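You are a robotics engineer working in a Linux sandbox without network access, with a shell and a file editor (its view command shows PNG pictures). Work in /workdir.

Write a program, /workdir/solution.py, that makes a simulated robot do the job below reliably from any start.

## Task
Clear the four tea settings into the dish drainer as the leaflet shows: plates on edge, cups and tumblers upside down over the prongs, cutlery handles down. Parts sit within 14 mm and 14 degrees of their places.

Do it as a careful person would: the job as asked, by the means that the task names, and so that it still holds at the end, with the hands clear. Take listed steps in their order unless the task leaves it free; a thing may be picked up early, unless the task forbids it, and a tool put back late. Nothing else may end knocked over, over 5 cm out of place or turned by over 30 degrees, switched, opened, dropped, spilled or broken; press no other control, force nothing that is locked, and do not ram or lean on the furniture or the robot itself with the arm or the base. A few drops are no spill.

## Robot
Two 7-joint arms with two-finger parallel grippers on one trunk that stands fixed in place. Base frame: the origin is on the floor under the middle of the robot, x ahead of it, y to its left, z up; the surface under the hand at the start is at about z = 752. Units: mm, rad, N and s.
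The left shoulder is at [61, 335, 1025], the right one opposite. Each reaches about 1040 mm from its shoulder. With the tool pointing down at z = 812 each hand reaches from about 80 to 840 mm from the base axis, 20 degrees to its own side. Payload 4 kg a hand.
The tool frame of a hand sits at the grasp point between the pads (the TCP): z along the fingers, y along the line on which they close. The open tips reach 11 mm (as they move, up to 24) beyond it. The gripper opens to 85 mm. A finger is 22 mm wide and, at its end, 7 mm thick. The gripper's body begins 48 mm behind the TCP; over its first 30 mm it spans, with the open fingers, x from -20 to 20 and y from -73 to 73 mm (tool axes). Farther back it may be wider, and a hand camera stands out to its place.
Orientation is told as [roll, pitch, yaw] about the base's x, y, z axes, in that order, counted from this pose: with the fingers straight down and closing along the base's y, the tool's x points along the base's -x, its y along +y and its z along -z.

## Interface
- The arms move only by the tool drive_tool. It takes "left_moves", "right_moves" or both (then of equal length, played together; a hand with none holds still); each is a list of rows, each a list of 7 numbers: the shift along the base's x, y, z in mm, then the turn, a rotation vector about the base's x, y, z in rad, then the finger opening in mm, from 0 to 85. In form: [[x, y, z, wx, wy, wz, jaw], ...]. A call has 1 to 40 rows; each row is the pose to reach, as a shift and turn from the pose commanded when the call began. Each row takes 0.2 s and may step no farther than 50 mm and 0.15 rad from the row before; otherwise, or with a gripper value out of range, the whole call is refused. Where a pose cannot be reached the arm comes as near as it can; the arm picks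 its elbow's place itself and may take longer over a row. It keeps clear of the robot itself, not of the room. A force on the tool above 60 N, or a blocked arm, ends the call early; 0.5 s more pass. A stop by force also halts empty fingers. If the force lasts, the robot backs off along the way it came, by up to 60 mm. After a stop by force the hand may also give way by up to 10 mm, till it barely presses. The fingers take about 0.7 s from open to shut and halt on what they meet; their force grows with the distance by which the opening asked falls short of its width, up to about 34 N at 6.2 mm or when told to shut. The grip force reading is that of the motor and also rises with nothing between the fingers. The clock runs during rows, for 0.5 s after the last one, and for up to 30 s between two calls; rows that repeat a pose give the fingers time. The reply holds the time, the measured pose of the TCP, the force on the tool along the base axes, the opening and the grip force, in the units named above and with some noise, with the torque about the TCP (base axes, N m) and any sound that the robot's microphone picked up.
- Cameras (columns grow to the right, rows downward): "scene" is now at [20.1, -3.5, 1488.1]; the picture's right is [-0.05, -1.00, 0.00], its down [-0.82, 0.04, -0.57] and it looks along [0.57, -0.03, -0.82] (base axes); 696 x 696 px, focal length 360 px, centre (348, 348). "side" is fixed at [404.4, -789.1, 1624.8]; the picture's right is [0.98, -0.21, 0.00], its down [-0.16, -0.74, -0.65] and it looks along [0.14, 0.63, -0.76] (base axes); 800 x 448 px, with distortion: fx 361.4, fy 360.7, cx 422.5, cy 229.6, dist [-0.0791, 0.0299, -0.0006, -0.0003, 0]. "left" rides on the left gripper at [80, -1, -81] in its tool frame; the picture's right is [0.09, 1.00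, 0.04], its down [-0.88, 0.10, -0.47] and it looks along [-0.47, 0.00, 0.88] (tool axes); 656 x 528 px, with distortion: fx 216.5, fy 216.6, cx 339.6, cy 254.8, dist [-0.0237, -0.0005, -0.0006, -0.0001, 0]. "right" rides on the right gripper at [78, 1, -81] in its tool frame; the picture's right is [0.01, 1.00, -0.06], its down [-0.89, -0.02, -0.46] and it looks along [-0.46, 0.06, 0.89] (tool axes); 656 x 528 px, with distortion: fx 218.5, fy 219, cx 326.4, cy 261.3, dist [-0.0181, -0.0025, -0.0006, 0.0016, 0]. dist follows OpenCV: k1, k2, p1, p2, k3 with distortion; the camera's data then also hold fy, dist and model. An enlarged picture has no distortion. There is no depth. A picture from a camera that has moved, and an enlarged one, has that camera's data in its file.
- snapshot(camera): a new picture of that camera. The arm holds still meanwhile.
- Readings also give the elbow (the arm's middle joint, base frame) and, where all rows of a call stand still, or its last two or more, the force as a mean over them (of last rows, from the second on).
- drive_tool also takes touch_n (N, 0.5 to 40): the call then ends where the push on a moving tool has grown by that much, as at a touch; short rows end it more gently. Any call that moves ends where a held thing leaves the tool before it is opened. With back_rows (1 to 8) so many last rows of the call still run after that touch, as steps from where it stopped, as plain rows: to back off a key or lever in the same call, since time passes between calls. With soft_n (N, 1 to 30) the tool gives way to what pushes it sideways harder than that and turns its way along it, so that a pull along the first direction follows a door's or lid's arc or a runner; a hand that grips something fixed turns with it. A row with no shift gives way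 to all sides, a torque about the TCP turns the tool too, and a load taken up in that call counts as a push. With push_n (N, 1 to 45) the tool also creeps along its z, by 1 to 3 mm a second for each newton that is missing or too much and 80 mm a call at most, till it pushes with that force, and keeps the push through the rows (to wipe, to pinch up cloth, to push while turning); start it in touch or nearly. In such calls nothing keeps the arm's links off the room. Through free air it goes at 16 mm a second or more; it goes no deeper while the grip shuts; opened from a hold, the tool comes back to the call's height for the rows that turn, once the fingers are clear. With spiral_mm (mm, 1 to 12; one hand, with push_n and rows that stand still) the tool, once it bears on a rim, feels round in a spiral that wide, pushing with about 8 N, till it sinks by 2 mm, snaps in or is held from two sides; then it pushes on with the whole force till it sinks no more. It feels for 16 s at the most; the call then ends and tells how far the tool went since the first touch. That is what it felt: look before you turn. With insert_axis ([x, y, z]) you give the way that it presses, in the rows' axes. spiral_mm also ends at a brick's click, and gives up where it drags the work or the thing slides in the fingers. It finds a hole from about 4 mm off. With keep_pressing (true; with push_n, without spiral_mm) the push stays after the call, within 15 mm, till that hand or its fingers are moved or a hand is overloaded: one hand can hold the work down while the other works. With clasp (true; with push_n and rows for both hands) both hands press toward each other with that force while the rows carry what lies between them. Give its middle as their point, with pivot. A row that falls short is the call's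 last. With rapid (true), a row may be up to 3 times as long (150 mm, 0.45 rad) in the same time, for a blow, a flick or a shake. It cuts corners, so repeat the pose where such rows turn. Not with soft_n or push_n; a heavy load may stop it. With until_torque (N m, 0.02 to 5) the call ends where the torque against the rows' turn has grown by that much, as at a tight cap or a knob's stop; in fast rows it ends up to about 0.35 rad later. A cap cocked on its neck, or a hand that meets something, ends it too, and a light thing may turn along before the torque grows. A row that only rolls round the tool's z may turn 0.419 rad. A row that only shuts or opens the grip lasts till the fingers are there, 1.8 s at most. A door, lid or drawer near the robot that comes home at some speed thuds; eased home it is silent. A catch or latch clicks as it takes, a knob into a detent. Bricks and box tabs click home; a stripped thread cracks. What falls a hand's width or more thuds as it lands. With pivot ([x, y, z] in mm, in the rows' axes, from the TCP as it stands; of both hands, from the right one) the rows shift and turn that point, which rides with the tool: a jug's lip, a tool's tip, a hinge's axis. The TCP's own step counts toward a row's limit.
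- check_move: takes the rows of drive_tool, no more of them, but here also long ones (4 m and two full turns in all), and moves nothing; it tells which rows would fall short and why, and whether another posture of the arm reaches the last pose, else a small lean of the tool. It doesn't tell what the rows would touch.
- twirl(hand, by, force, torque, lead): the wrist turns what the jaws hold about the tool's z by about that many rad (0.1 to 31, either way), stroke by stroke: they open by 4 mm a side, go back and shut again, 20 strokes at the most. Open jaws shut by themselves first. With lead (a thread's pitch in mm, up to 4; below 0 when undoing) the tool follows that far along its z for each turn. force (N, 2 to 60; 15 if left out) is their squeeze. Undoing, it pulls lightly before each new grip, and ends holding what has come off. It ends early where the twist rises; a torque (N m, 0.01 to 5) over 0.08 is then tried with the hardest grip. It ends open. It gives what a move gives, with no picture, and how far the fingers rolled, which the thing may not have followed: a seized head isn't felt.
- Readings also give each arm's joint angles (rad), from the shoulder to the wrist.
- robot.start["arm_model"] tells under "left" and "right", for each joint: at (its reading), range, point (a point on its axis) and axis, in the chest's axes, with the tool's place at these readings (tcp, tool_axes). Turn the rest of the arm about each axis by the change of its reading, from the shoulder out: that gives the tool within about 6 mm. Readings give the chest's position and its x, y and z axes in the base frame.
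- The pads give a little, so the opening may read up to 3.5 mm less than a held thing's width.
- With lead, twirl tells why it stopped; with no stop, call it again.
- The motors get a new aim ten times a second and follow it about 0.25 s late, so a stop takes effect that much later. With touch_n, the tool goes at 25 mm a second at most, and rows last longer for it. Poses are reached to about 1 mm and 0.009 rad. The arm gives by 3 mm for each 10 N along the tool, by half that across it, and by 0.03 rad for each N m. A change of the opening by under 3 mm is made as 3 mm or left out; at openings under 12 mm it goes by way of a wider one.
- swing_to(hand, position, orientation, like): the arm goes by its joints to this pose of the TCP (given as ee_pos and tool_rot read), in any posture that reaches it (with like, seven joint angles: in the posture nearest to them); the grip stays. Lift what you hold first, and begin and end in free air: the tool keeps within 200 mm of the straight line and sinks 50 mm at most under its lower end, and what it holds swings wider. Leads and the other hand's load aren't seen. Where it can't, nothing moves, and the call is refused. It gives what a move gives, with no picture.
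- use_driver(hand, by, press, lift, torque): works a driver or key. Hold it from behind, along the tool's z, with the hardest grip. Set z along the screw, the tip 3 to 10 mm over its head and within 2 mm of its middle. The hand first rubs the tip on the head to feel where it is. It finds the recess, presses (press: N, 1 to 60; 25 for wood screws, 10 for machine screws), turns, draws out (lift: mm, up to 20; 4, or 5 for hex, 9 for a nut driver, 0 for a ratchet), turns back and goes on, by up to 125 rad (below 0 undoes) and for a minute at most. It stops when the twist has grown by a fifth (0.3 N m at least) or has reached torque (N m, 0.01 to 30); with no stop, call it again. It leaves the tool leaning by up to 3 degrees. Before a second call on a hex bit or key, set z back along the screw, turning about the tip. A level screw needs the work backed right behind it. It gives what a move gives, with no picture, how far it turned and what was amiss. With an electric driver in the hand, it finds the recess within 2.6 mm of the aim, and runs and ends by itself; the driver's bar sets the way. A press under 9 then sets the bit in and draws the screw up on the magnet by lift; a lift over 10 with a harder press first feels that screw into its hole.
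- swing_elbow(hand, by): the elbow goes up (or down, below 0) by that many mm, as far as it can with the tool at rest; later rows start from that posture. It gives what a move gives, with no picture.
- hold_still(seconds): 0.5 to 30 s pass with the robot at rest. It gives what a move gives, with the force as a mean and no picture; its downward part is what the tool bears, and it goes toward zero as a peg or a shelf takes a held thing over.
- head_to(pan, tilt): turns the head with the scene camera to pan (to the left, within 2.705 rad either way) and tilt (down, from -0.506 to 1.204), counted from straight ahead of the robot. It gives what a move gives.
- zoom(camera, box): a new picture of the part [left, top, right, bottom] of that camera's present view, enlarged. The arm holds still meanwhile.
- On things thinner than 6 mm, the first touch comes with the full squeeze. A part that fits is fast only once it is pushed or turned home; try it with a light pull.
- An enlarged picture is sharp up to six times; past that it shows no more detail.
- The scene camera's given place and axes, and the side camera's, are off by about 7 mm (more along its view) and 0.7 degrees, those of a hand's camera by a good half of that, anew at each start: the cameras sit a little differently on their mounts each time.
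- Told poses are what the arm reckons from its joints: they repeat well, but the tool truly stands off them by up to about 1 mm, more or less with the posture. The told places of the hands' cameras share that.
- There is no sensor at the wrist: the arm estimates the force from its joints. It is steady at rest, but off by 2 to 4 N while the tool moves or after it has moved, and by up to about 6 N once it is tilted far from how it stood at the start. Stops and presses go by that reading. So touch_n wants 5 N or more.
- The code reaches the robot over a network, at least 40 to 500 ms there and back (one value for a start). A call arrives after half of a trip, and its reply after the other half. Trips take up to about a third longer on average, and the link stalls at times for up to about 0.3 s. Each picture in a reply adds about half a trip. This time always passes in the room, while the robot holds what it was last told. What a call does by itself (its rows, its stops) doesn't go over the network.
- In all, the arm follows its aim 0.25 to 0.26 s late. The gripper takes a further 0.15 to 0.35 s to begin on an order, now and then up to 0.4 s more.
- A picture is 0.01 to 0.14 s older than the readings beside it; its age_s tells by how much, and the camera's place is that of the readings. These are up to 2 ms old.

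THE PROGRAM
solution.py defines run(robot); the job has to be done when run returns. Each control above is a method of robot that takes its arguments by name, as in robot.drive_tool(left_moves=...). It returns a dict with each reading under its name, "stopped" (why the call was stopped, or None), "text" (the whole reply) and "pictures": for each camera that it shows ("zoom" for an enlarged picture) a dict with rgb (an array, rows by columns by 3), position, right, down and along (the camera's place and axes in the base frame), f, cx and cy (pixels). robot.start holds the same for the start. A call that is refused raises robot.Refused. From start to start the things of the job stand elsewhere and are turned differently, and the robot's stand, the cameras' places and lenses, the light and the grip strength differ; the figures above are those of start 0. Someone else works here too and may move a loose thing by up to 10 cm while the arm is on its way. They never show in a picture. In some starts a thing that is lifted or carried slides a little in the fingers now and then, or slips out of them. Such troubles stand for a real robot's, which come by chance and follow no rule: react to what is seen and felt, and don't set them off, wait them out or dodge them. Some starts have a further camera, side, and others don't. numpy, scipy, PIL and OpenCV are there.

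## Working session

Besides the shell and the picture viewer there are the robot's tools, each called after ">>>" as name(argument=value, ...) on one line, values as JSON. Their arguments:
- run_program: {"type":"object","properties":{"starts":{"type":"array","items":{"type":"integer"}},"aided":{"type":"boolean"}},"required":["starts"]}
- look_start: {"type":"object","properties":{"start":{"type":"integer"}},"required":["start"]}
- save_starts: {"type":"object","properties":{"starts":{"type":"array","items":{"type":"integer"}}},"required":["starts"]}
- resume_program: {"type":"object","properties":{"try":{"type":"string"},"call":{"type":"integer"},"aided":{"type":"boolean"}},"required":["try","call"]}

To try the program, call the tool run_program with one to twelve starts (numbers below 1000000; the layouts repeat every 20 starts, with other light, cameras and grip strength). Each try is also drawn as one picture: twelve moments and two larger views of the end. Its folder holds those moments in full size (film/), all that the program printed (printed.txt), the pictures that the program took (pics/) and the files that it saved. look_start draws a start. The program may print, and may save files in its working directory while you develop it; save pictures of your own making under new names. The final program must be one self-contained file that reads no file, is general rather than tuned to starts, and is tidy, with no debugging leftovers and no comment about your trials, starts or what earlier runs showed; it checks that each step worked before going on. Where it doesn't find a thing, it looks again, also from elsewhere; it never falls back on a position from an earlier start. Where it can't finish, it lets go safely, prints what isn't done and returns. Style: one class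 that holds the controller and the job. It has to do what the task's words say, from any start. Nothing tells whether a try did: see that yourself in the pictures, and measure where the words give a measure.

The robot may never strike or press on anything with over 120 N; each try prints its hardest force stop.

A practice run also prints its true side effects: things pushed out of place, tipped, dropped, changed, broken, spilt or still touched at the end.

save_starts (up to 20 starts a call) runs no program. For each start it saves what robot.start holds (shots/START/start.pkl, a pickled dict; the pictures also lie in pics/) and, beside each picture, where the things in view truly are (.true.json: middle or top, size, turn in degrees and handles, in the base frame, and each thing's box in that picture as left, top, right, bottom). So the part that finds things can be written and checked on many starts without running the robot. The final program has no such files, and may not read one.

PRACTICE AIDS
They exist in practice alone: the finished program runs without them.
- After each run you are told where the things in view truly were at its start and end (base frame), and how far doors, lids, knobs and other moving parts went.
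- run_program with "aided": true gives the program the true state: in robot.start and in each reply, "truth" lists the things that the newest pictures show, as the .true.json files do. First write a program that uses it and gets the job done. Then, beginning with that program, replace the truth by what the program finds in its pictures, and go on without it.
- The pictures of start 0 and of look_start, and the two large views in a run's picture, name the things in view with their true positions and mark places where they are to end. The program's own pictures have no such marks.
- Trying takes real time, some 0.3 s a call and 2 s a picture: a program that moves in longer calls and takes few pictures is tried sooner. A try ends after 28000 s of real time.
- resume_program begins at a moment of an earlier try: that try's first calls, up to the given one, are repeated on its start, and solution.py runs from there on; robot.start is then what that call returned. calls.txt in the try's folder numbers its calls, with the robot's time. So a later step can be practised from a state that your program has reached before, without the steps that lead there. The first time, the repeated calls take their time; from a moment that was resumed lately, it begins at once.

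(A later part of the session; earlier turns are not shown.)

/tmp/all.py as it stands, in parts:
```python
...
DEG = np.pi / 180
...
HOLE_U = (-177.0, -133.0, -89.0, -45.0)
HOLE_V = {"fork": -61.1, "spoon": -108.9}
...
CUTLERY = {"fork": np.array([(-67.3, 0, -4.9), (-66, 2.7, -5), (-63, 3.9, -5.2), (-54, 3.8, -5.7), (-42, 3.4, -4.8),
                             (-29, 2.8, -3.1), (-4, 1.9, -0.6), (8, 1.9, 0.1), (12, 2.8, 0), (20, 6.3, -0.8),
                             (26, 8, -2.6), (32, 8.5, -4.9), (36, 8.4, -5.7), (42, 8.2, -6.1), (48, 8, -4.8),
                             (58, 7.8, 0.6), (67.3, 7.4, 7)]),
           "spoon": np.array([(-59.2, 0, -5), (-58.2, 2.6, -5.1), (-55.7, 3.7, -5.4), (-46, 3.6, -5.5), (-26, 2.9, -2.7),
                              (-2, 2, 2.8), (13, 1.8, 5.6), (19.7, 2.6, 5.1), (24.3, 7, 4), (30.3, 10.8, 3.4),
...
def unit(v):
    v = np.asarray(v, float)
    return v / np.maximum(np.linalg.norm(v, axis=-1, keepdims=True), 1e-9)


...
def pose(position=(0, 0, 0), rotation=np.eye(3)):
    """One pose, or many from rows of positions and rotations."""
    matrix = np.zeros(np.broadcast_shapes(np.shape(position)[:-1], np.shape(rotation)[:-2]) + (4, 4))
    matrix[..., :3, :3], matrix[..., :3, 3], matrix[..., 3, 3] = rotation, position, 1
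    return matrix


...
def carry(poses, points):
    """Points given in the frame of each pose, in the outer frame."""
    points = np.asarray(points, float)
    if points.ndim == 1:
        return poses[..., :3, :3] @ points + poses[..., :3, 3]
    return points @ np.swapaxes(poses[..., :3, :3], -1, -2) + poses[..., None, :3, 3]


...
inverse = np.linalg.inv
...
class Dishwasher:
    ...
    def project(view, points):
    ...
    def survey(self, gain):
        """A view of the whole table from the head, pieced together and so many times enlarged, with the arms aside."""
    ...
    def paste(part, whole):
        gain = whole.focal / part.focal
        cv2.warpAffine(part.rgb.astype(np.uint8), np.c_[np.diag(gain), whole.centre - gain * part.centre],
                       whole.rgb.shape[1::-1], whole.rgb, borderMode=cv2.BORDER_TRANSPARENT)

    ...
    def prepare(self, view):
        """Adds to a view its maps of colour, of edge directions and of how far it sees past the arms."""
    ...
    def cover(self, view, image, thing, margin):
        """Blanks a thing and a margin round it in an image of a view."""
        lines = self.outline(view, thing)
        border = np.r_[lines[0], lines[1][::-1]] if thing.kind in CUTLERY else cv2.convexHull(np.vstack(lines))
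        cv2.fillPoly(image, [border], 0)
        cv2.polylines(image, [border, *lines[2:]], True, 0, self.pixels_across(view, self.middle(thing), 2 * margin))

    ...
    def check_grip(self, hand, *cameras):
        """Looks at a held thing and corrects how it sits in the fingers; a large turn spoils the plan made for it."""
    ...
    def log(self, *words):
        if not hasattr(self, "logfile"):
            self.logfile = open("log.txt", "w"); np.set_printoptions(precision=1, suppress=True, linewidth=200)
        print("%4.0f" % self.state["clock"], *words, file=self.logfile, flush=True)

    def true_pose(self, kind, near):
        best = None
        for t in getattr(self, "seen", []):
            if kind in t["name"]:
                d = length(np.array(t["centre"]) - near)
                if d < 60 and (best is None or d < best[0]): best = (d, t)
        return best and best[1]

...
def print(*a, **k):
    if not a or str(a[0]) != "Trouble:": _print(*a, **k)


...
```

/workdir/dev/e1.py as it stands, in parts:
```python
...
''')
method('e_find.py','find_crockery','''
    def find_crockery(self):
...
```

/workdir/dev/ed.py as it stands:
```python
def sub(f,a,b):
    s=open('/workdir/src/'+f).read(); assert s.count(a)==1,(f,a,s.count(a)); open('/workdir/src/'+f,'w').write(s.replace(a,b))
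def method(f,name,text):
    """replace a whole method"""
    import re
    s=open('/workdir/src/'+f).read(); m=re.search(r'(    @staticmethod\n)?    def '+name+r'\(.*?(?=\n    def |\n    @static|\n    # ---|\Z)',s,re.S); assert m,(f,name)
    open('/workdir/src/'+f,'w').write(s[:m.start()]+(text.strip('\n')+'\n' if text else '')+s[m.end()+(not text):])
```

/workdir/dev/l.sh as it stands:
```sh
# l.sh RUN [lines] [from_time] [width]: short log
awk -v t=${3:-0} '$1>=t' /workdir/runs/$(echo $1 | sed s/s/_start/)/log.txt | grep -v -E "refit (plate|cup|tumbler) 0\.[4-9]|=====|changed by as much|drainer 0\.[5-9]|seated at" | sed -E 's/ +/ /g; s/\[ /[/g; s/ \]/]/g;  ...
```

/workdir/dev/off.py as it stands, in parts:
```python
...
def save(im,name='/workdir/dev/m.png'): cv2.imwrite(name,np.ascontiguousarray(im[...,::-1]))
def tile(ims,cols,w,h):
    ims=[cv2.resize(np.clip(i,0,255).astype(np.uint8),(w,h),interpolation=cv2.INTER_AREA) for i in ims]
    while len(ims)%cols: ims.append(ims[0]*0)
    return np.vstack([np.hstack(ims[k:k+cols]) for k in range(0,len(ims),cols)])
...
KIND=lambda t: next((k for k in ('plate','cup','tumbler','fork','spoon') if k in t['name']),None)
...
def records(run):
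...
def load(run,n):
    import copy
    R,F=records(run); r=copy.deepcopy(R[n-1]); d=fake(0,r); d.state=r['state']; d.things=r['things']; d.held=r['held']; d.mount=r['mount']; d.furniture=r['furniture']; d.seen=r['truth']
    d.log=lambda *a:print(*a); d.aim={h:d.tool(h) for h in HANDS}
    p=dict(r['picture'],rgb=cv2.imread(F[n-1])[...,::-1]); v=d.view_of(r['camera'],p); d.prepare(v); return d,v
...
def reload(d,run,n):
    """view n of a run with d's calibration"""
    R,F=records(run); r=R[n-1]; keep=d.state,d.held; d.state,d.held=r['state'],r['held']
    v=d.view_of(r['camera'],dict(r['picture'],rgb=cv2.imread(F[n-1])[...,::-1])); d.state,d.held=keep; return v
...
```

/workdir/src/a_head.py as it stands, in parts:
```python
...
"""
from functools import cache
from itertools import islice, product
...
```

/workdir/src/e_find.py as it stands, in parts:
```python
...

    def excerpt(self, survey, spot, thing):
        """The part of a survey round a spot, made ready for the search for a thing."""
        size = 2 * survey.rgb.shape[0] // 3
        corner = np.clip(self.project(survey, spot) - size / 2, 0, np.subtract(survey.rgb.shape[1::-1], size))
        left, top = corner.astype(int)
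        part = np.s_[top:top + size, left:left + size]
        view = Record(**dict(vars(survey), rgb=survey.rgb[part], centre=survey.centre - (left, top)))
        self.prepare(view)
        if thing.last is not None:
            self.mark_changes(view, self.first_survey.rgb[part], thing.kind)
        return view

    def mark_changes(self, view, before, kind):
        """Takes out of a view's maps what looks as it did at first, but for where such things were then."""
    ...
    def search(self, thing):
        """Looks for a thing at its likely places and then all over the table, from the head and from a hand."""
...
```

View /workdir/dev/m.png

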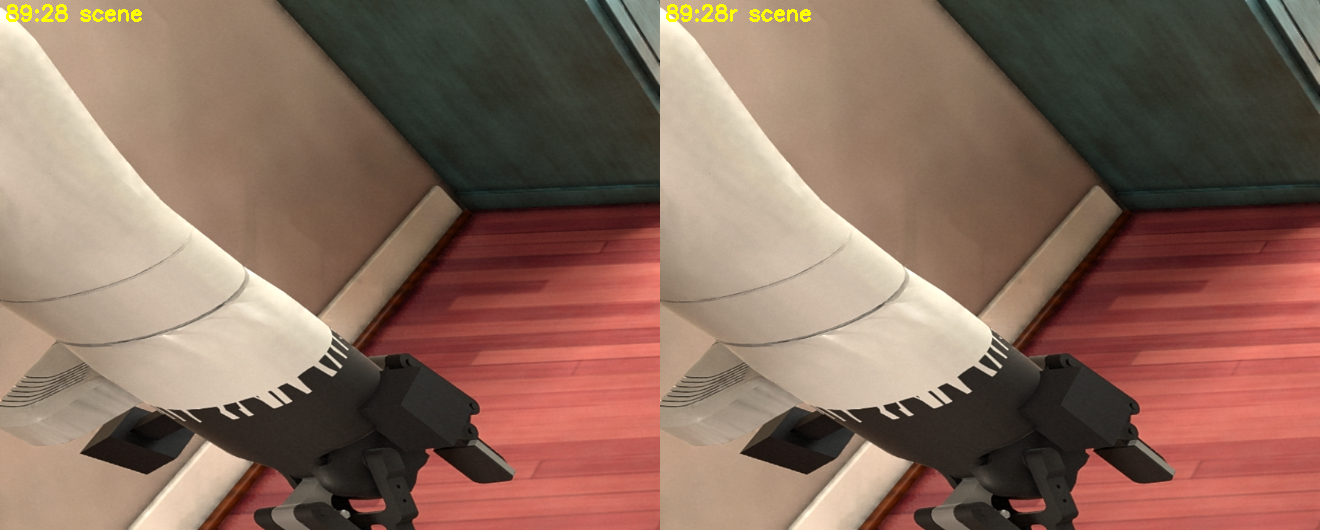

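```bash
cd /workdir/dev; cat > creep.py <<'E'
# lean (sideways v, towards hollow) of standing cutlery over time, from truth
from off import *
import re
thr=float(sys.argv[2]) if len(sys.argv)>2 else 1.5
for run in sorted(g.split('/')[-1] for g in glob.glob('/workdir/runs/'+sys.argv[1])):
    R,F=records(run)
    if len(R)<150: continue
    L=open(f'/workdir/runs/{run}/log.txt').read().split('\n'); rack=R[-1]['rack']; s=R[-1]['scale']; tr={}
    for r in R:
        for t in r['truth']:
            k=KIND(t)
            if k in CUTLERY and t.get('tilt',0)>60 and 'handles' in t:
                c=carry(inverse(rack),t['centre'])/s; h=carry(inverse(rack),t['handles'][0])/s
                if c[2]<85 and c[2]>60 and abs(c[1]-HOLE_V[k])<15:
                    a=unit(c-h); n=int(np.argmin(np.abs(c[0]+5-np.array(HOLE_U))))
                    tr.setdefault((k,n),[]).append((r['state']['clock'],np.arcsin(a[1])/DEG,t['tilt']-90,c[0]-HOLE_U[n],c[1]-HOLE_V[k]))
    for key in sorted(tr):
        a=np.array(tr[key]); keep=[0]
        for i in range(1,len(a)):
            if np.abs(a[i,1:3]-a[keep[-1],1:3]).max()>thr: keep.append(i)
        if len(keep)>1 or len(sys.argv)>3: print(run[1:3]+run[9:],key[0],key[1],' '.join('%d:(%.0f,%.0f|%.0f,%.0f)'%tuple(a[i]) for i in keep))
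    _C=sys.modules['off']._C; _C.clear()
E
python3 -W ignore creep.py '0[23][09]_*' 2.5 | grep -E "^(29|30)"
```

```text
2982 spoon 0 292:(-1,5|-6,-0) 508:(2,5|-6,1) 588:(-1,5|-6,-0)
2982 spoon 3 161:(3,6|-5,0) 1500:(-1,6|-5,0)
30101 spoon 0 429:(-1,5|-5,2) 625:(3,5|-5,2) 906:(-1,5|-5,1)
30101 spoon 2 364:(3,6|-4,1) 429:(-1,6|-4,0) 1160:(3,6|-4,0) 1306:(-1,6|-4,-1)
30102 spoon 0 264:(3,5|-5,-0) 591:(-1,5|-5,-0)
30103 spoon 0 311:(3,6|-6,1) 672:(-1,6|-6,1)
30103 spoon 3 180:(3,4|-6,1) 906:(-1,4|-6,1)
30104 spoon 3 150:(1,6|-5,-1) 1273:(-2,6|-5,-1)
30107 spoon 2 213:(-0,8|-5,-0) 523:(3,8|-5,1)
3087 fork 0 588:(3,4|-10,0) 1312:(-0,4|-10,0)
3087 spoon 3 165:(-0,8|-5,1) 311:(3,8|-5,2) 1385:(-0,8|-5,2)
3088 fork 0 505:(1,5|-9,-2) 648:(4,5|-9,-1) 685:(1,5|-9,-1) 730:(10,5|-10,7) 1455:(-12,-1|-8,-7)
3088 fork 2 444:(4,5|-10,0) 572:(1,5|-10,0) 1441:(4,5|-10,1) 1455:(7,5|-10,7)
3088 fork 3 387:(-2,6|-11,-0) 1441:(1,7|-11,1)
3088 spoon 3 150:(-3,7|-5,-0) 1441:(1,7|-6,1)
3089 fork 0 957:(-0,5|-10,1) 1069:(3,5|-10,1)
3089 fork 2 886:(-0,5|-10,1) 1028:(3,5|-10,1)
```

```bash
cd /workdir/dev; python3 -W ignore - <<'E'
from off import *
R,F=records('030_start88'); rack=R[-1]['rack']; last={}
for r in R:
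    for t in r['truth']:
        if 'fork' in t['name'] and t.get('tilt',0)>60 and t['centre'][2]<830:
            c=carry(inverse(rack),t['centre']); n=int(np.argmin(np.abs(c[0]+5-np.array(HOLE_U))))
            if n in (0,2) and abs(last.get(n,0)-t['yaw'])>1.5: print(n,r['n'],'%.0f'%r['state']['clock'],c-(HOLE_U[n],HOLE_V['fork'],0),t['yaw'],t['tilt'],t['size']); last[n]=t['yaw']
E
sh l.sh 030s88 14 670 110
```

```text
2 86 444 [-9.58  0.52 76.48] 77.0 95 [133.0, 17.0, 15.0]
0 96 506 [-8.92 -1.82 76.48] 75.0 95 [133.0, 17.0, 15.0]
0 106 573 [-8.92 -1.82 76.48] 73.0 95 [133.0, 17.0, 15.0]
0 129 648 [-8.85 -0.82 76.48] 69.0 95 [133.0, 17.0, 15.0]
2 136 685 [-9.58  0.52 76.48] 75.0 95 [133.0, 17.0, 15.0]
0 136 685 [-8.85 -0.82 76.48] 66.0 95 [133.0, 17.0, 15.0]
0 143 730 [-9.33  7.22 75.48] 34.0 95 [133.0, 17.0, 15.0]
2 201 1013 [-9.58  0.52 76.48] 73.0 95 [133.0, 17.0, 15.0]
2 231 1223 [-9.58  0.52 76.48] 71.0 95 [133.0, 17.0, 15.0]
2 293 1441 [-9.52  1.52 76.48] 69.0 95 [133.0, 17.0, 15.0]
2 296 1455 [-10.19   6.57  75.48] 41.0 95 [133.0, 17.0, 15.0]
0 296 1455 [-8.24 -6.88 75.48] 170.0 89 [133.0, 17.0, 15.0]
 676 touched 0.391032393229807 
 685 v137 FIT plate 0.67 [635. 221. 832.] y4 t87 | err [0.2 0.5 0.6] y-169 t87 d [0.5 1.5 -0.9 -2.6 -0.2 -0.] 
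 685 SEAT plate 1 [-1.4 0.6 -0.9] [0. -2.6 0.]
 692 pick right rim cost 0.1 z [0.2 -0.4 -0.9] jaw 22
 699 gripped 11.6 want 4.0 
 704 place right 2 cost 1.1 z [0.3 0.3 -0.9]
 713 v141 FIT plate 0.63 [640. 171. 921.] y4 t90 | err [2.9 1.5 -1.9] y4 t90 d [3. 0.4 -0.5 0.2 -1.7 -0.3] 0 0
 723 touched -2.3187793790482374 
 730 v144 FIT plate 0.69 [638. 174. 831.] y3 t88 | err [0.2 0.7 -0.7] y14 t87 d [0.4 2.3 -1.2 -2.1 0.8 -0.] 0 
 730 SEAT plate 2 [-2.3 0.5 -1.2] [-0. -2.1 0.]
 736 pick right rim cost 0.3 z [0.7 -0.2 -0.7] jaw 22
 744 gripped 7.6 want 4.0 
 748 place right 3 cost 1.2 z [0.3 0.3 -0.9]
 754 v148 FIT plate 0.71 [644. 126. 923.] y6 t91 d [4.5 1.9 2.1 1.4 -2.1 0.5] 0 0.78 0.55
```

```bash
cd /workdir; sh dev/l.sh 030s101 34 174 160 | grep -v "refit fork"; echo; sh dev/l.sh 030s101 16 1334 150
```

```text
 176 TROUBLE a spoon slipped out of the left hand
 185 SEARCH spoon 47 [47. 47.6 36.3 39. 30. 28.4 37.3 47.8]
 202 examined 50 [579.2 304.5 759.5] [67.7 46.7 53.3 30.]
 202 v50 found spoon 0.66 [579. 299. 762.] y143 t22 | err [-2.1 -0.3 -0.1] y143 t27 [0.5 0.9 1.5]
 214 v51 refit spoon 0.79 [580. 299. 762.] y143 t22 | err [-1. 0. -0.1] y143 t27 [0.2 0.5 1.5] d [1.1 0.4 0. 0. 0. -0.5]
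 214 pick left shallow cost 2.0 z [-0.2 -0.3 -0.9] jaw 19
 219 v52 refit spoon 0.67 [581. 298. 762.] y143 t22 | err [-0. -0.5 -0.1] y143 t27 [0.2 0.4 1.5] d [0.9 -0.6 0. -0. -0. -0.1]
 225 gripped 6.4 want 6.0 
 228 meet cost 4.0 [-307. -14. 153.]
 242 v55 FIT spoon 0.55 [577. 334. 894.] y-156 t43 | err [0.9 -0.3 0.8] y-155 t34 [0.2 -0.7 4.3] d [0.3 1.8 -0.4 10.6 -1. -2.4] 0 0.62 0.39 0.58
 251 taken 8.8 want 23.7 
 254 TROUBLE the right hand did not get hold of a spoon
 254 meet cost 1.6 [-308. -15. 150.]
 274 v58 FIT spoon 0.47 [575. 335. 893.] y-159 t68 | err [-0.5 1.7 1.5] y-155 t33 [1.5 -3.5 -1.] d [-1.7 3. -0.9 104.4 44.9 1.1] 1 0.58 0.41 0.50
 274 TROUBLE a spoon has turned in the fingers
 274 meet cost 3.3 [-306. -13. 189.]
 284 v61 FIT spoon 0.55 [576. 331. 933.] y-153 t36 | err [-1.4 0.7 -0.2] y-152 t31 [0.9 -2.3 3.5] d [-0.4 -1.2 -1.5 -25.6 -17.9 1.1] 1 0.55 0.49 0.66
 284 TROUBLE a spoon has turned in the fingers
 284 TROUBLE there is no room to put a spoon down
 284 meet cost 3.6 [-306. -13. 188.]
 313 v64 FIT spoon 0.61 [577. 332. 934.] y-155 t36 | err [-1.4 0.9 0.4] y-154 t30 [0.6 -1.3 0.9] d [0.3 0.1 0.1 1.1 1. -0.] 0 0.62 0.51 0.64
 322 taken 23.6 want 23.7 
 325 place right 2 cost 3.0 z [0. -0. -1.]
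 345 v66 FIT spoon 0.57 [411. 106. 881.] y178 t90 | err [-0.5 -0.9 0.4] y109 t92 [1.1 3.3 -0.1] d [0.9 -0.4 0.1 -0.1 -1. 0.2] 0 0.63 0.37
 354 touched 0.10033912073095053 
 364 v69 FIT spoon 0.51 [410. 107. 812.] y77 t95 | err [-0.8 0.2 -0.2] y81 t96 [2.5 2.3 -0.3] d [0.3 0.2 -0.5 -1.2 0.8 2.8] 0 0.49 0.50
 364 SEAT spoon 2 [-0.8 0.6 -0.4] [-0.6 -4.9 2.8]
 370 v70 refit spoon 0.76 [351. -282. 764.] y-17 t2 | err [1.4 0.1 0.8] y-16 t6 [0.6 1.9 2.] d [0.9 0.4 0. 0. 0. 0.]
 370 pick right handle cost 1.5 z [-0.2 0.1 -1.] jaw 19

1334 short: left stopped (left hand): the held thing left the tool; the commanded pose is now the measured one [67.7 -10.7 82.1 -0.5 -0.1 -0.6] [-0.9 
1337 TROUBLE a tumbler slipped out of the left hand
1354 SEARCH tumbler 233 [77.7 43.9 76.3 34.2 77.7 40.9 22.7 21.4]
1372 examined 236 [465.6 468.5 766.3] [87.7 71.3]
1372 v236 found tumbler 0.88 [465. 468. 767.] y86 t87 | err [-0.9 -1. 1.4] y166 t88 
1379 v237 refit tumbler 1.00 [465. 467. 767.] y86 t87 | err [-0.8 -1.5 1.4] y166 t88 d [0.1 -0.5 0. 0. 0. 0.7]
1379 pick left foot cost 5.7 z [0. 0.7 -0.7] jaw 63 [0.7 0.7 0.4 2. 0.7 0.9 -2.4]
1383 v238 refit tumbler 1.01 [465. 467. 767.] y86 t87 | err [-0.6 -2.1 1.4] y166 t88 d [0.2 -0.6 0. -0. -0. -0.1]
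1388 gripped 42.8 want 43.3 [2.7, -1.5, 0.4]
1390 place left 0 cost 5.7 z [0.7 0. -0.7] [0.8 0.7 -0.2 1.6 1.2 0.8 1.3]
1390 TROUBLE the left arm finds no free way
1390 place left 0 cost 5.8 z [0.7 0. -0.7] [0.8 0.7 -0.2 1.6 1.2 0.8 1.3]
1390 TROUBLE the left arm finds no free way
1390 place left 0 cost 6.5 z [0.7 0. -0.7] [0.8 0.7 -0.2 1.6 1.2 0.8 1.3]
1390 TROUBLE the left arm finds no free way
1390 put down left tumbler [363. -92.9 73.1] [-0. 0. -1.]
```

```bash
cd /workdir; sh dev/l.sh 030s103 60 536 170 | grep -v "refit spoon" | awk '!s[$0]++' | head -32
```

```text
 537 short: left stopped in row 3 (left hand): the held thing left the tool; the commanded pose is now the measured one [0.2 0. -0.6 -0. -0. 0.] [-0.1 1. -0.5 0.9 0.5 1.2
 540 TROUBLE a fork slipped out of the left hand
 547 SEARCH fork 100 [44.9 41.5 44.8 35.6 29.5 41.5 30.6 27.7]
 564 examined 103 [742.6 338.2 766.6] [62.1 37.4 52.9 32.2]
 564 v103 found fork 0.62 [735. 339. 770.] y-59 t13 | err [0.2 -0.5 -1.8] y-59 t12 [0.7 -1.1 9.2]
 576 v104 refit fork 0.80 [735. 339. 770.] y-59 t13 | err [-0.5 -1.2 -1.8] y-59 t12 [0.8 -1. 9.2] d [-0.7 -0.6 0. -0. 0. -0.1]
 576 pick left handle cost 1.5 z [0. 0. -1.] jaw 19
 581 v105 refit fork 0.82 [734. 339. 770.] y-59 t13 | err [-0.8 -0.8 -1.8] y-59 t12 [0.8 -1. 9.2] d [-0.3 0.4 0. -0. 0. -0.]
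 585 gripped 6.3 want 6.0 
 587 meet cost 3.6 [-288. 34. 186.]
 600 v108 FIT fork 0.68 [656. 321. 903.] y-89 t40 | err [-0.7 -1.9 -0.3] y-89 t39 [2.5 7. 7.] d [-0.1 -0.8 1.2 -0.7 3.3 -2.] 0 0.63 0.68 0.74
 610 taken 15.9 want 16.4 
 613 place right 2 cost 1.8 z [-0. -0. -1.]
 618 v110 FIT fork 0.50 [548. 79. 904.] y-92 t81 | err [0.5 -3.8 12.] y2 t90 [0.4 15.6 0.4] d [0.9 -3.2 10.4 9.6 -0.7 0.4] 1 0.67 0.57
 625 touched 65.64410281864878 
 628 short: right None [0.3 0.3 70.4 -0. 0. -0.] [0.8 1.2 1.2 0.1 -1. 2. -2.4] ['clock: 628.0', 'right hand out of reach, approached as far as the arm can: row 1 (row 1: 
 628 TROUBLE a fork did not go down into its place
 628 TROUBLE a fork can't be passed to the other hand
 628 put down right fork [457.7 22.1 63.1] [0.5 0. 0.9]
 628 TROUBLE the right arm finds no free way
 628 put down right fork [453.7 2.9 63.1] [0.5 0. 0.9]
 628 put down right fork [-386.3 22.9 63.1] [0.5 0. 0.9]
 649 touched 17.367428644995698 
 672 SEARCH fork 119 [56.1 36.8 56.2 41.9 40.5 36.6 30.9 38.8]
 691 examined 122 [675.9 411. 766.6] [70.4 45.3 48.2 43.7]
 691 v122 found fork 0.70 [682. 414. 757.] y-114 t1 | err [0.7 -1.7 -1.6] y-114 t0 [-2.2 1.9 9.5]
 703 v123 refit plate 1.01 [504. -327. 761.] y-0 t0 | err [0.2 1. -0.5] y-84 t0 d [0.5 0.7 0. 0. 0. 0.]
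 703 v123 refit fork 0.70 [501. -308. 772.] y-5 t2 | err [-1.2 1.4 1.1] y-5 t11 [-0.2 -1.7 5.2] d [0.9 0.6 0. 0. 0. 1.5]
 703 pick right handle cost 0.7 z [-0. 0. -1.] jaw 19
 707 v124 refit fork 0.68 [499. -307. 772.] y-5 t2 | err [-2.8 1.9 1.1] y-5 t11 [-0.2 -1.4 5.2] d [-1.6 0.5 0. 0. -0. -0.3]
 712 gripped 5.7 want 6.0 
 714 meet cost 4.2 [279. 26. 168.]
```

```bash
cd /workdir; cat dev/sw.py; cat dev/sf.py; python3 -W ignore dev/sw.py 3 030s103:109 110 110r 030s101:53 54 55
```

```text
# python3 dev/sw.py COLS run:n[r] ...   (r = raw)
import sys; sys.path.insert(0,'/workdir/dev')
from off import *
cols=int(sys.argv[1]); ims=[]; run=None
for a in sys.argv[2:]:
    if ':' in a: run,a=a.split(':'); run=run.replace('s','_start')
    d,v=load(run,int(a.rstrip('r')))
    im=np.ascontiguousarray(np.clip(v.rgb*1.25,0,255).astype(np.uint8)) if a.endswith('r') else show(d,v,mask=False)
    im=cv2.resize(im,(660,530)); cv2.putText(im,run[9:]+':'+a+' '+v.camera,(5,20),0,.7,(255,255,0),2); ims.append(im)
w=min(660,1800//cols); save(tile(ims,cols,w,w*530//660))
from off import *
import re
# show the views of a FIT line with the pose before (red) and after (green), as refitted by the present code
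def replay(run,n,quiet=False):
    L=[l for l in open(f'/workdir/runs/{run}/log.txt')]; i=next(i for i,l in enumerate(L) if f' v{n} FIT' in l); l=L[i]
    cnt=len(l.split(']')[-1].split())-1; V=[load(run,k) for k in range(n-cnt+1,n+1)]; d=V[-1][0]; V=[v for _,v in V]; it=iter(V)
    d.look=d.look_from_above=lambda *a:next(it); d.drive=lambda *a,**k:True; d.nview=n; d.out=[]
    d.log=lambda *a:d.out.append(re.sub(' +',' ',' '.join(str(x) for x in a))); np.set_printoptions(precision=1)
    c=np.array([float(x) for x in re.search(r'\[(.*?)\]',l)[1].split()]); t=min([t for t in d.things if t.pose is not None and t.kind==l.split()[3]],key=lambda t:length(d.middle(t)-c)); old=t.pose
    try:
        if t.place is not None: d.check_seat(V[0].camera,t)
        else: d.check_grip(V[0].camera,*[v.camera for v in V[:-1]])
    except RuntimeError as e: d.out.append(str(e))
    if not quiet: print(*d.out,sep='\n')
    return d,V,t,old
if __name__=='__main__':
    ims=[]
    for a in sys.argv[2:]:
        if 'start' in a: run=a; continue
        d,V,t,old=replay(run,int(a))
        for v in V:
            im=draw(d,v,t.kind,old,show(d,v,[t]),(255,60,0)); cv2.putText(im,run[-2:]+':'+a,(5,25),0,.9,(255,255,0),2); ims.append(im)
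    c=int(sys.argv[1]); w=min(656,1800//c); save(tile(ims,c,w,int(w*.85)))
```

View /workdir/dev/m.png

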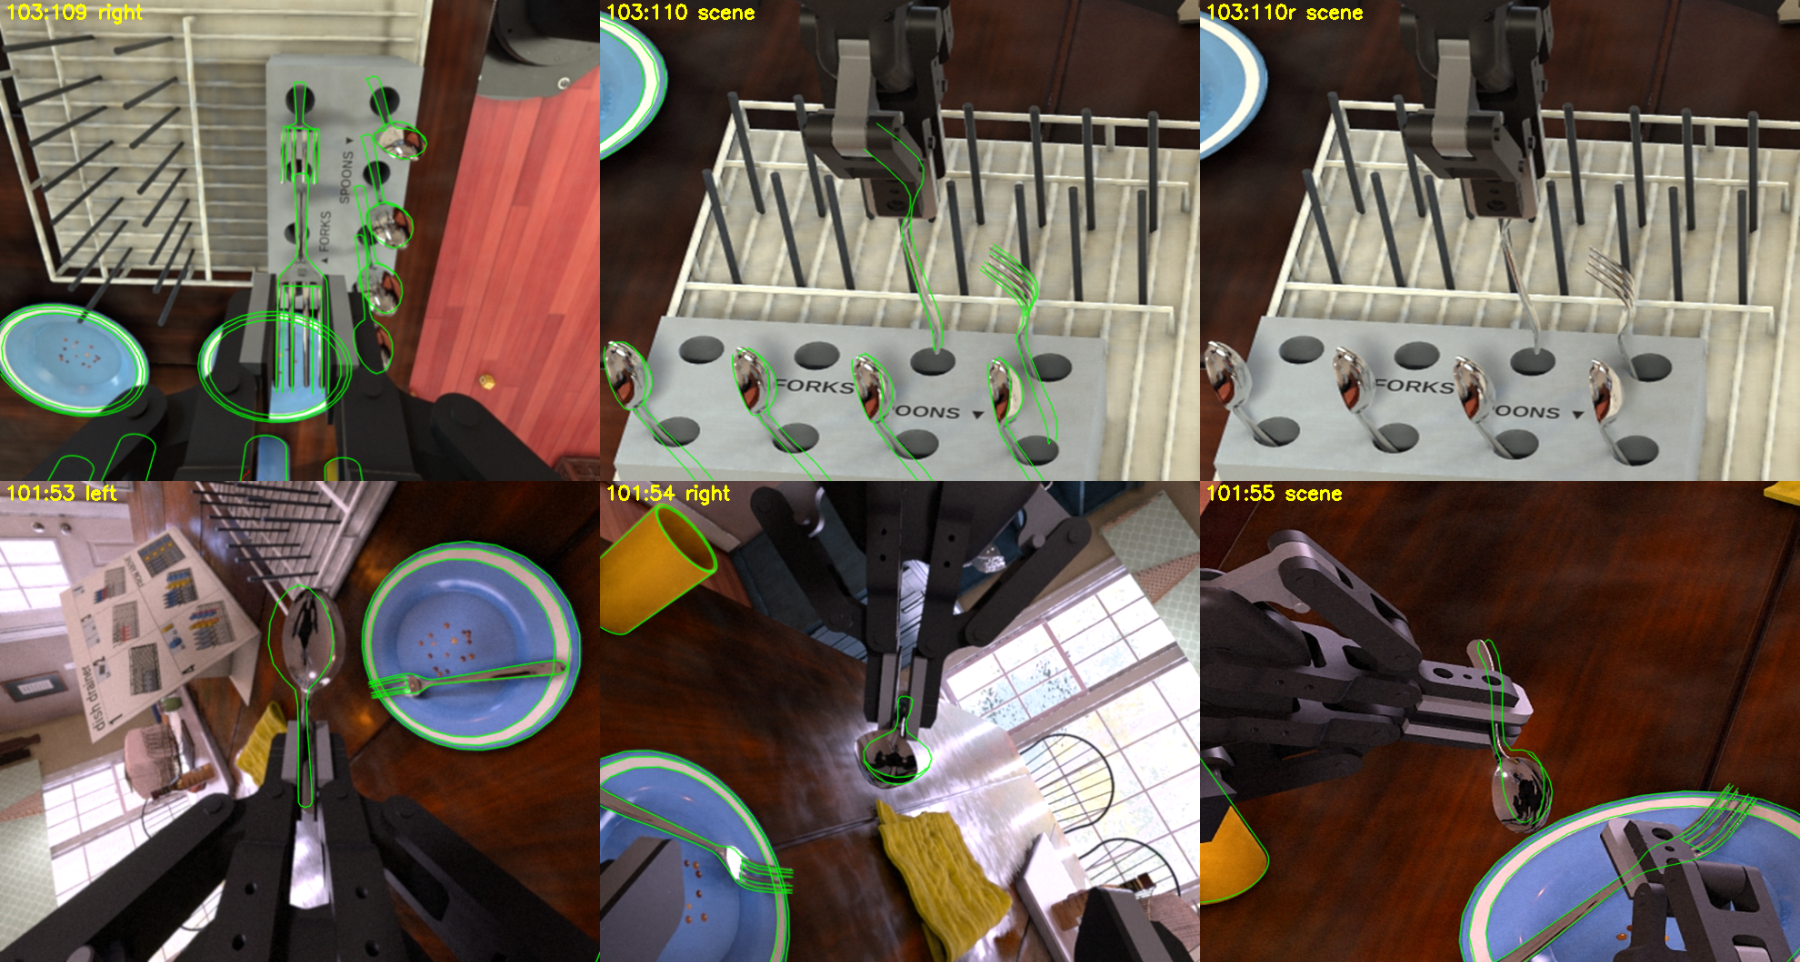

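```bash
cd /workdir/dev; export OMP_NUM_THREADS=1 OPENBLAS_NUM_THREADS=1; cat > e2.py <<'E'
from ed import *
method('e_find.py','excerpt','''
    def excerpt(self, survey, spot, thing):
        """The part of a survey round a spot, made ready for the search for a thing."""
        size = 2 * survey.rgb.shape[0] // 3
        corner = np.clip(self.project(survey, spot) - size / 2, 0, np.subtract(survey.rgb.shape[1::-1], size))
        left, top = corner.astype(int)
        view = copy(survey)
        view.rgb, view.centre = survey.rgb[top:top + size, left:left + size], survey.centre - (left, top)
        self.prepare(view)
        if thing.last is not None:
            self.mark_changes(view, thing.kind)
        return view
''')
method('e_find.py','mark_changes','''
    def mark_changes(self, view, kind):
        """Takes out of a head view's maps what looks as it did at first, but for where such things were then."""
        then, grain = copy(view), view.focal[0] / self.first_survey.focal[0]
        then.rgb = np.zeros(view.rgb.shape, np.uint8)
        self.paste(self.first_survey, then)
        now, before = (cv2.GaussianBlur(rgb.astype(np.float32), (0, 0), 1.8 * grain) for rgb in (view.rgb, then.rgb))
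        coarse = np.s_[4::round(8 * grain), 4::round(8 * grain)]
        exposure = np.median((now[coarse] + 1) / (before[coarse] + 1), (0, 1))
        now, before = np.log(now + 30), np.log(before * exposure + 30)
        shade = ndimage.median_filter((now - before)[coarse], (13, 13, 1))
        before += cv2.resize(shade, before.shape[1::-1]) * (kind in CUTLERY)
        change = np.maximum(now - cv2.dilate(before, None), cv2.erode(before, None) - now).max(2)
        unchanged = np.clip(2 - change / 0.05, 0, 1).astype(np.float32)
        for thing in self.first_survey.things:
            if (thing.kind in CUTLERY) == (kind in CUTLERY):
                self.cover(view, unchanged, thing, 3)
        change = 1 - cv2.erode(unchanged, None, iterations=round(3 * grain))
        view.maps.update({kind: view.maps[kind] * change, "edges": view.maps["edges"] * change[..., None],
                          "unchanged": 1 - change})
''')
sub('a_head.py','from functools import cache','from copy import copy\nfrom functools import cache')
E
PYTHONPATH=. python3 e2.py
cat >> off.py <<'E'
_S={}
def first(d,run):
    """gives d the first survey of a run >= 029"""
    import json
    J=json.load(open(sorted(glob.glob(f'/workdir/runs/{run}/pics/*_scene.json'))[1])); d.lens['scene']=dict(J,rgb=np.zeros((696,696,3),np.uint8))
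    if run not in _S:
        _S.clear(); R,F=records(run); k=next(r['n'] for r in R[1:] if r['camera']=='scene'); e,_=load(run,k); e.lens=d.lens; e.travel=lambda *a,**k:None; e.plan_parking=lambda *a:0
        it=iter(range(k,k+8)); e.zoom=lambda *a:reload(e,run,next(it)); v=_S[run]=e.survey(4)
        v.things=[t for t in R[k+17]['things'] if t.pose is not None]
    d.first_survey=_S[run]
E
cat > t32.py <<'E'
from off import *
ims=[]
for run,n in (('030_start103',110),('030_start88',294),('029_start85',82)):
    d,v=load(run,n); first(d,run); d.mark_changes(v,'fork'); ims+=[v.rgb*1.2*(1-.75*v.maps['unchanged'][...,None])]
save(tile(ims,3,520,460))
E
python3 -W ignore t32.py
```

```text
(no output)
```

View /workdir/dev/m.png

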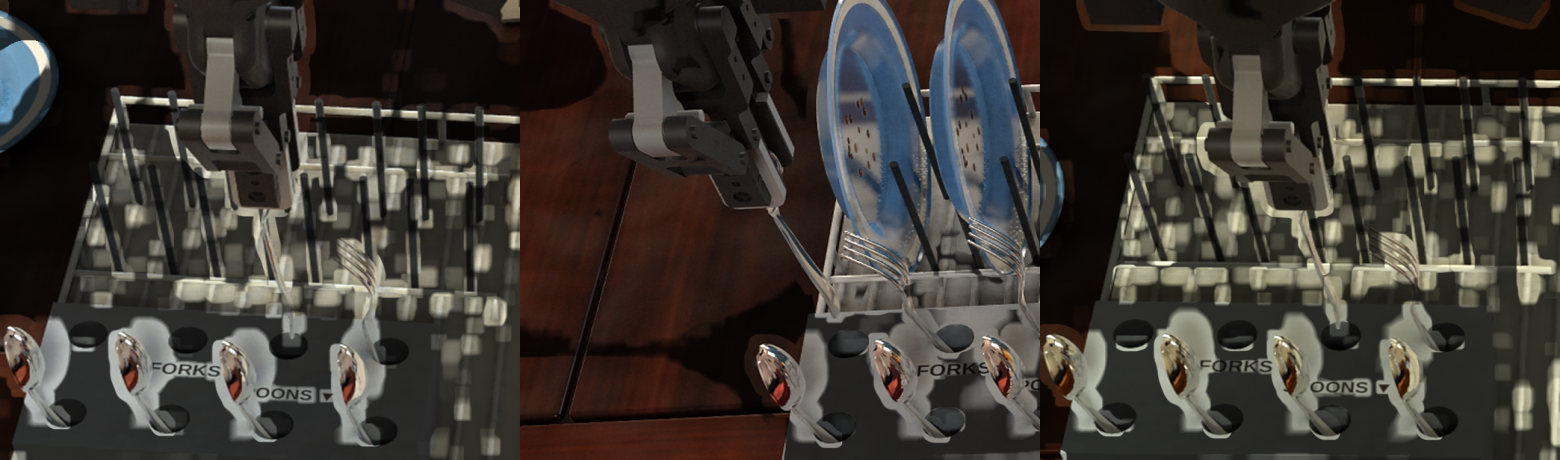

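```bash
cd /workdir/dev; export OMP_NUM_THREADS=1 OPENBLAS_NUM_THREADS=1; PYTHONPATH=. python3 - <<'E'
from ed import *
sub('e_find.py','''        change = np.maximum(now - cv2.dilate(before, None), cv2.erode(before, None) - now).max(2)
''','''        slack = np.ones((2 * round(2 * grain) - 1,) * 2)
        change = np.maximum(now - cv2.dilate(before, slack), cv2.erode(before, slack) - now).max(2)
''')
E
python3 -W ignore t32.py
cat > t33.py <<'E'
# replay over-block fits of cutlery with and without change marks
from off import *
import re,off
def one(run):
    L=open(f'/workdir/runs/{run}/log.txt').read().split('\n'); out=[]
    for i,l in enumerate(L):
        m=re.search(r'v(\d+) FIT (fork|spoon)',l)
        if not m or 'drainer' not in L[i+1] or 'err' not in l: continue
        n=int(m[1]); row=[]
        for mode in (0,1,2):
            d,v=load(run,n); first(d,run); V=[reload(d,run,n-1),v]; hand=V[0].camera; t=d.held[hand]; t=next(x for x in d.things if x is t)
            if mode: d.mark_changes(v,t.kind)
            if mode==2: del v.maps['unchanged']
            it=iter(V); d.look=lambda *a:next(it); d.drive=lambda *a,**k:True; S=[]; d.report=lambda w,t,s,*a:S.append((s,a[2])); d.mark_changes=lambda *a:0; prior=t.pose
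            try: d.check_grip(hand,hand)
            except RuntimeError: pass
            T=d.true_pose(t.kind,t.pose[:3,3]); f=lambda P:[*((P[:3,3]-T['centre'])@d.rack[:3,:3]),np.arccos(P[2,2])/DEG-T['tilt']]
            row.append([*S[0],*f(t.pose)])
        out.append((m[2],run[9:]+':'+m[1],row+[[0,0,*f(prior)]]))
    off._C.clear(); return out
from multiprocessing import Pool
runs=[g.split('/')[-1] for g in sorted(glob.glob('/workdir/runs/030*'))]
O=sum(Pool(2).map(one,runs),[]); pickle.dump(O,open('/tmp/t33.pkl','wb'))
for kind in CUTLERY:
    A=np.array([o[2] for o in O if o[0]==kind]); N=[o[1] for o in O if o[0]==kind]
    for m in range(4): print(kind,m,'score %.2f min %.2f'%(np.median(A[:,m,0]),A[:,m,0].min()),'alts',[N[k] for k in np.flatnonzero(A[:,m,1])],'mean',A[:,m,2:].mean(0),'sd',A[:,m,2:].std(0),'max',np.abs(A[:,m,2:]).max(0))
E
time python3 -W ignore t33.py
```

```text
fork 0 score 0.60 min 0.40 alts [] mean [ 0.49  0.19 -0.01 -0.57] sd [0.86 0.75 1.42 1.41] max [2.58 2.75 3.68 4.61]
fork 1 score 0.54 min 0.30 alts [] mean [ 0.5   0.11 -0.32 -0.3 ] sd [0.8  0.79 1.57 1.07] max [3.73 2.74 4.77 2.69]
fork 2 score 0.54 min 0.37 alts ['83:94'] mean [ 0.51  0.12 -0.32 -0.38] sd [0.63 0.75 1.51 1.11] max [1.75 2.74 3.85 3.78]
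fork 3 score 0.00 min 0.00 alts [] mean [ 0.48  0.17 -0.58 -0.18] sd [1.07 0.95 1.28 1.17] max [3.03 3.92 3.41 4.06]
spoon 0 score 0.54 min 0.44 alts [] mean [ 0.45 -0.1   0.64 -1.14] sd [0.7  0.54 0.93 0.74] max [2.18 1.01 2.73 2.79]
spoon 1 score 0.55 min 0.45 alts [] mean [ 0.39 -0.09  0.61 -1.15] sd [0.66 0.56 0.78 0.76] max [2.15 1.14 2.1  2.91]
spoon 2 score 0.54 min 0.45 alts [] mean [ 0.35 -0.09  0.57 -1.12] sd [0.67 0.55 0.74 0.76] max [2.15 1.14 2.07 2.91]
spoon 3 score 0.00 min 0.00 alts [] mean [ 0.64 -0.25  0.42 -1.44] sd [0.7  0.61 1.02 0.62] max [2.38 1.79 3.36 3.1 ]
real	1m25.678s
user	1m45.450s
sys	0m1.416s
```

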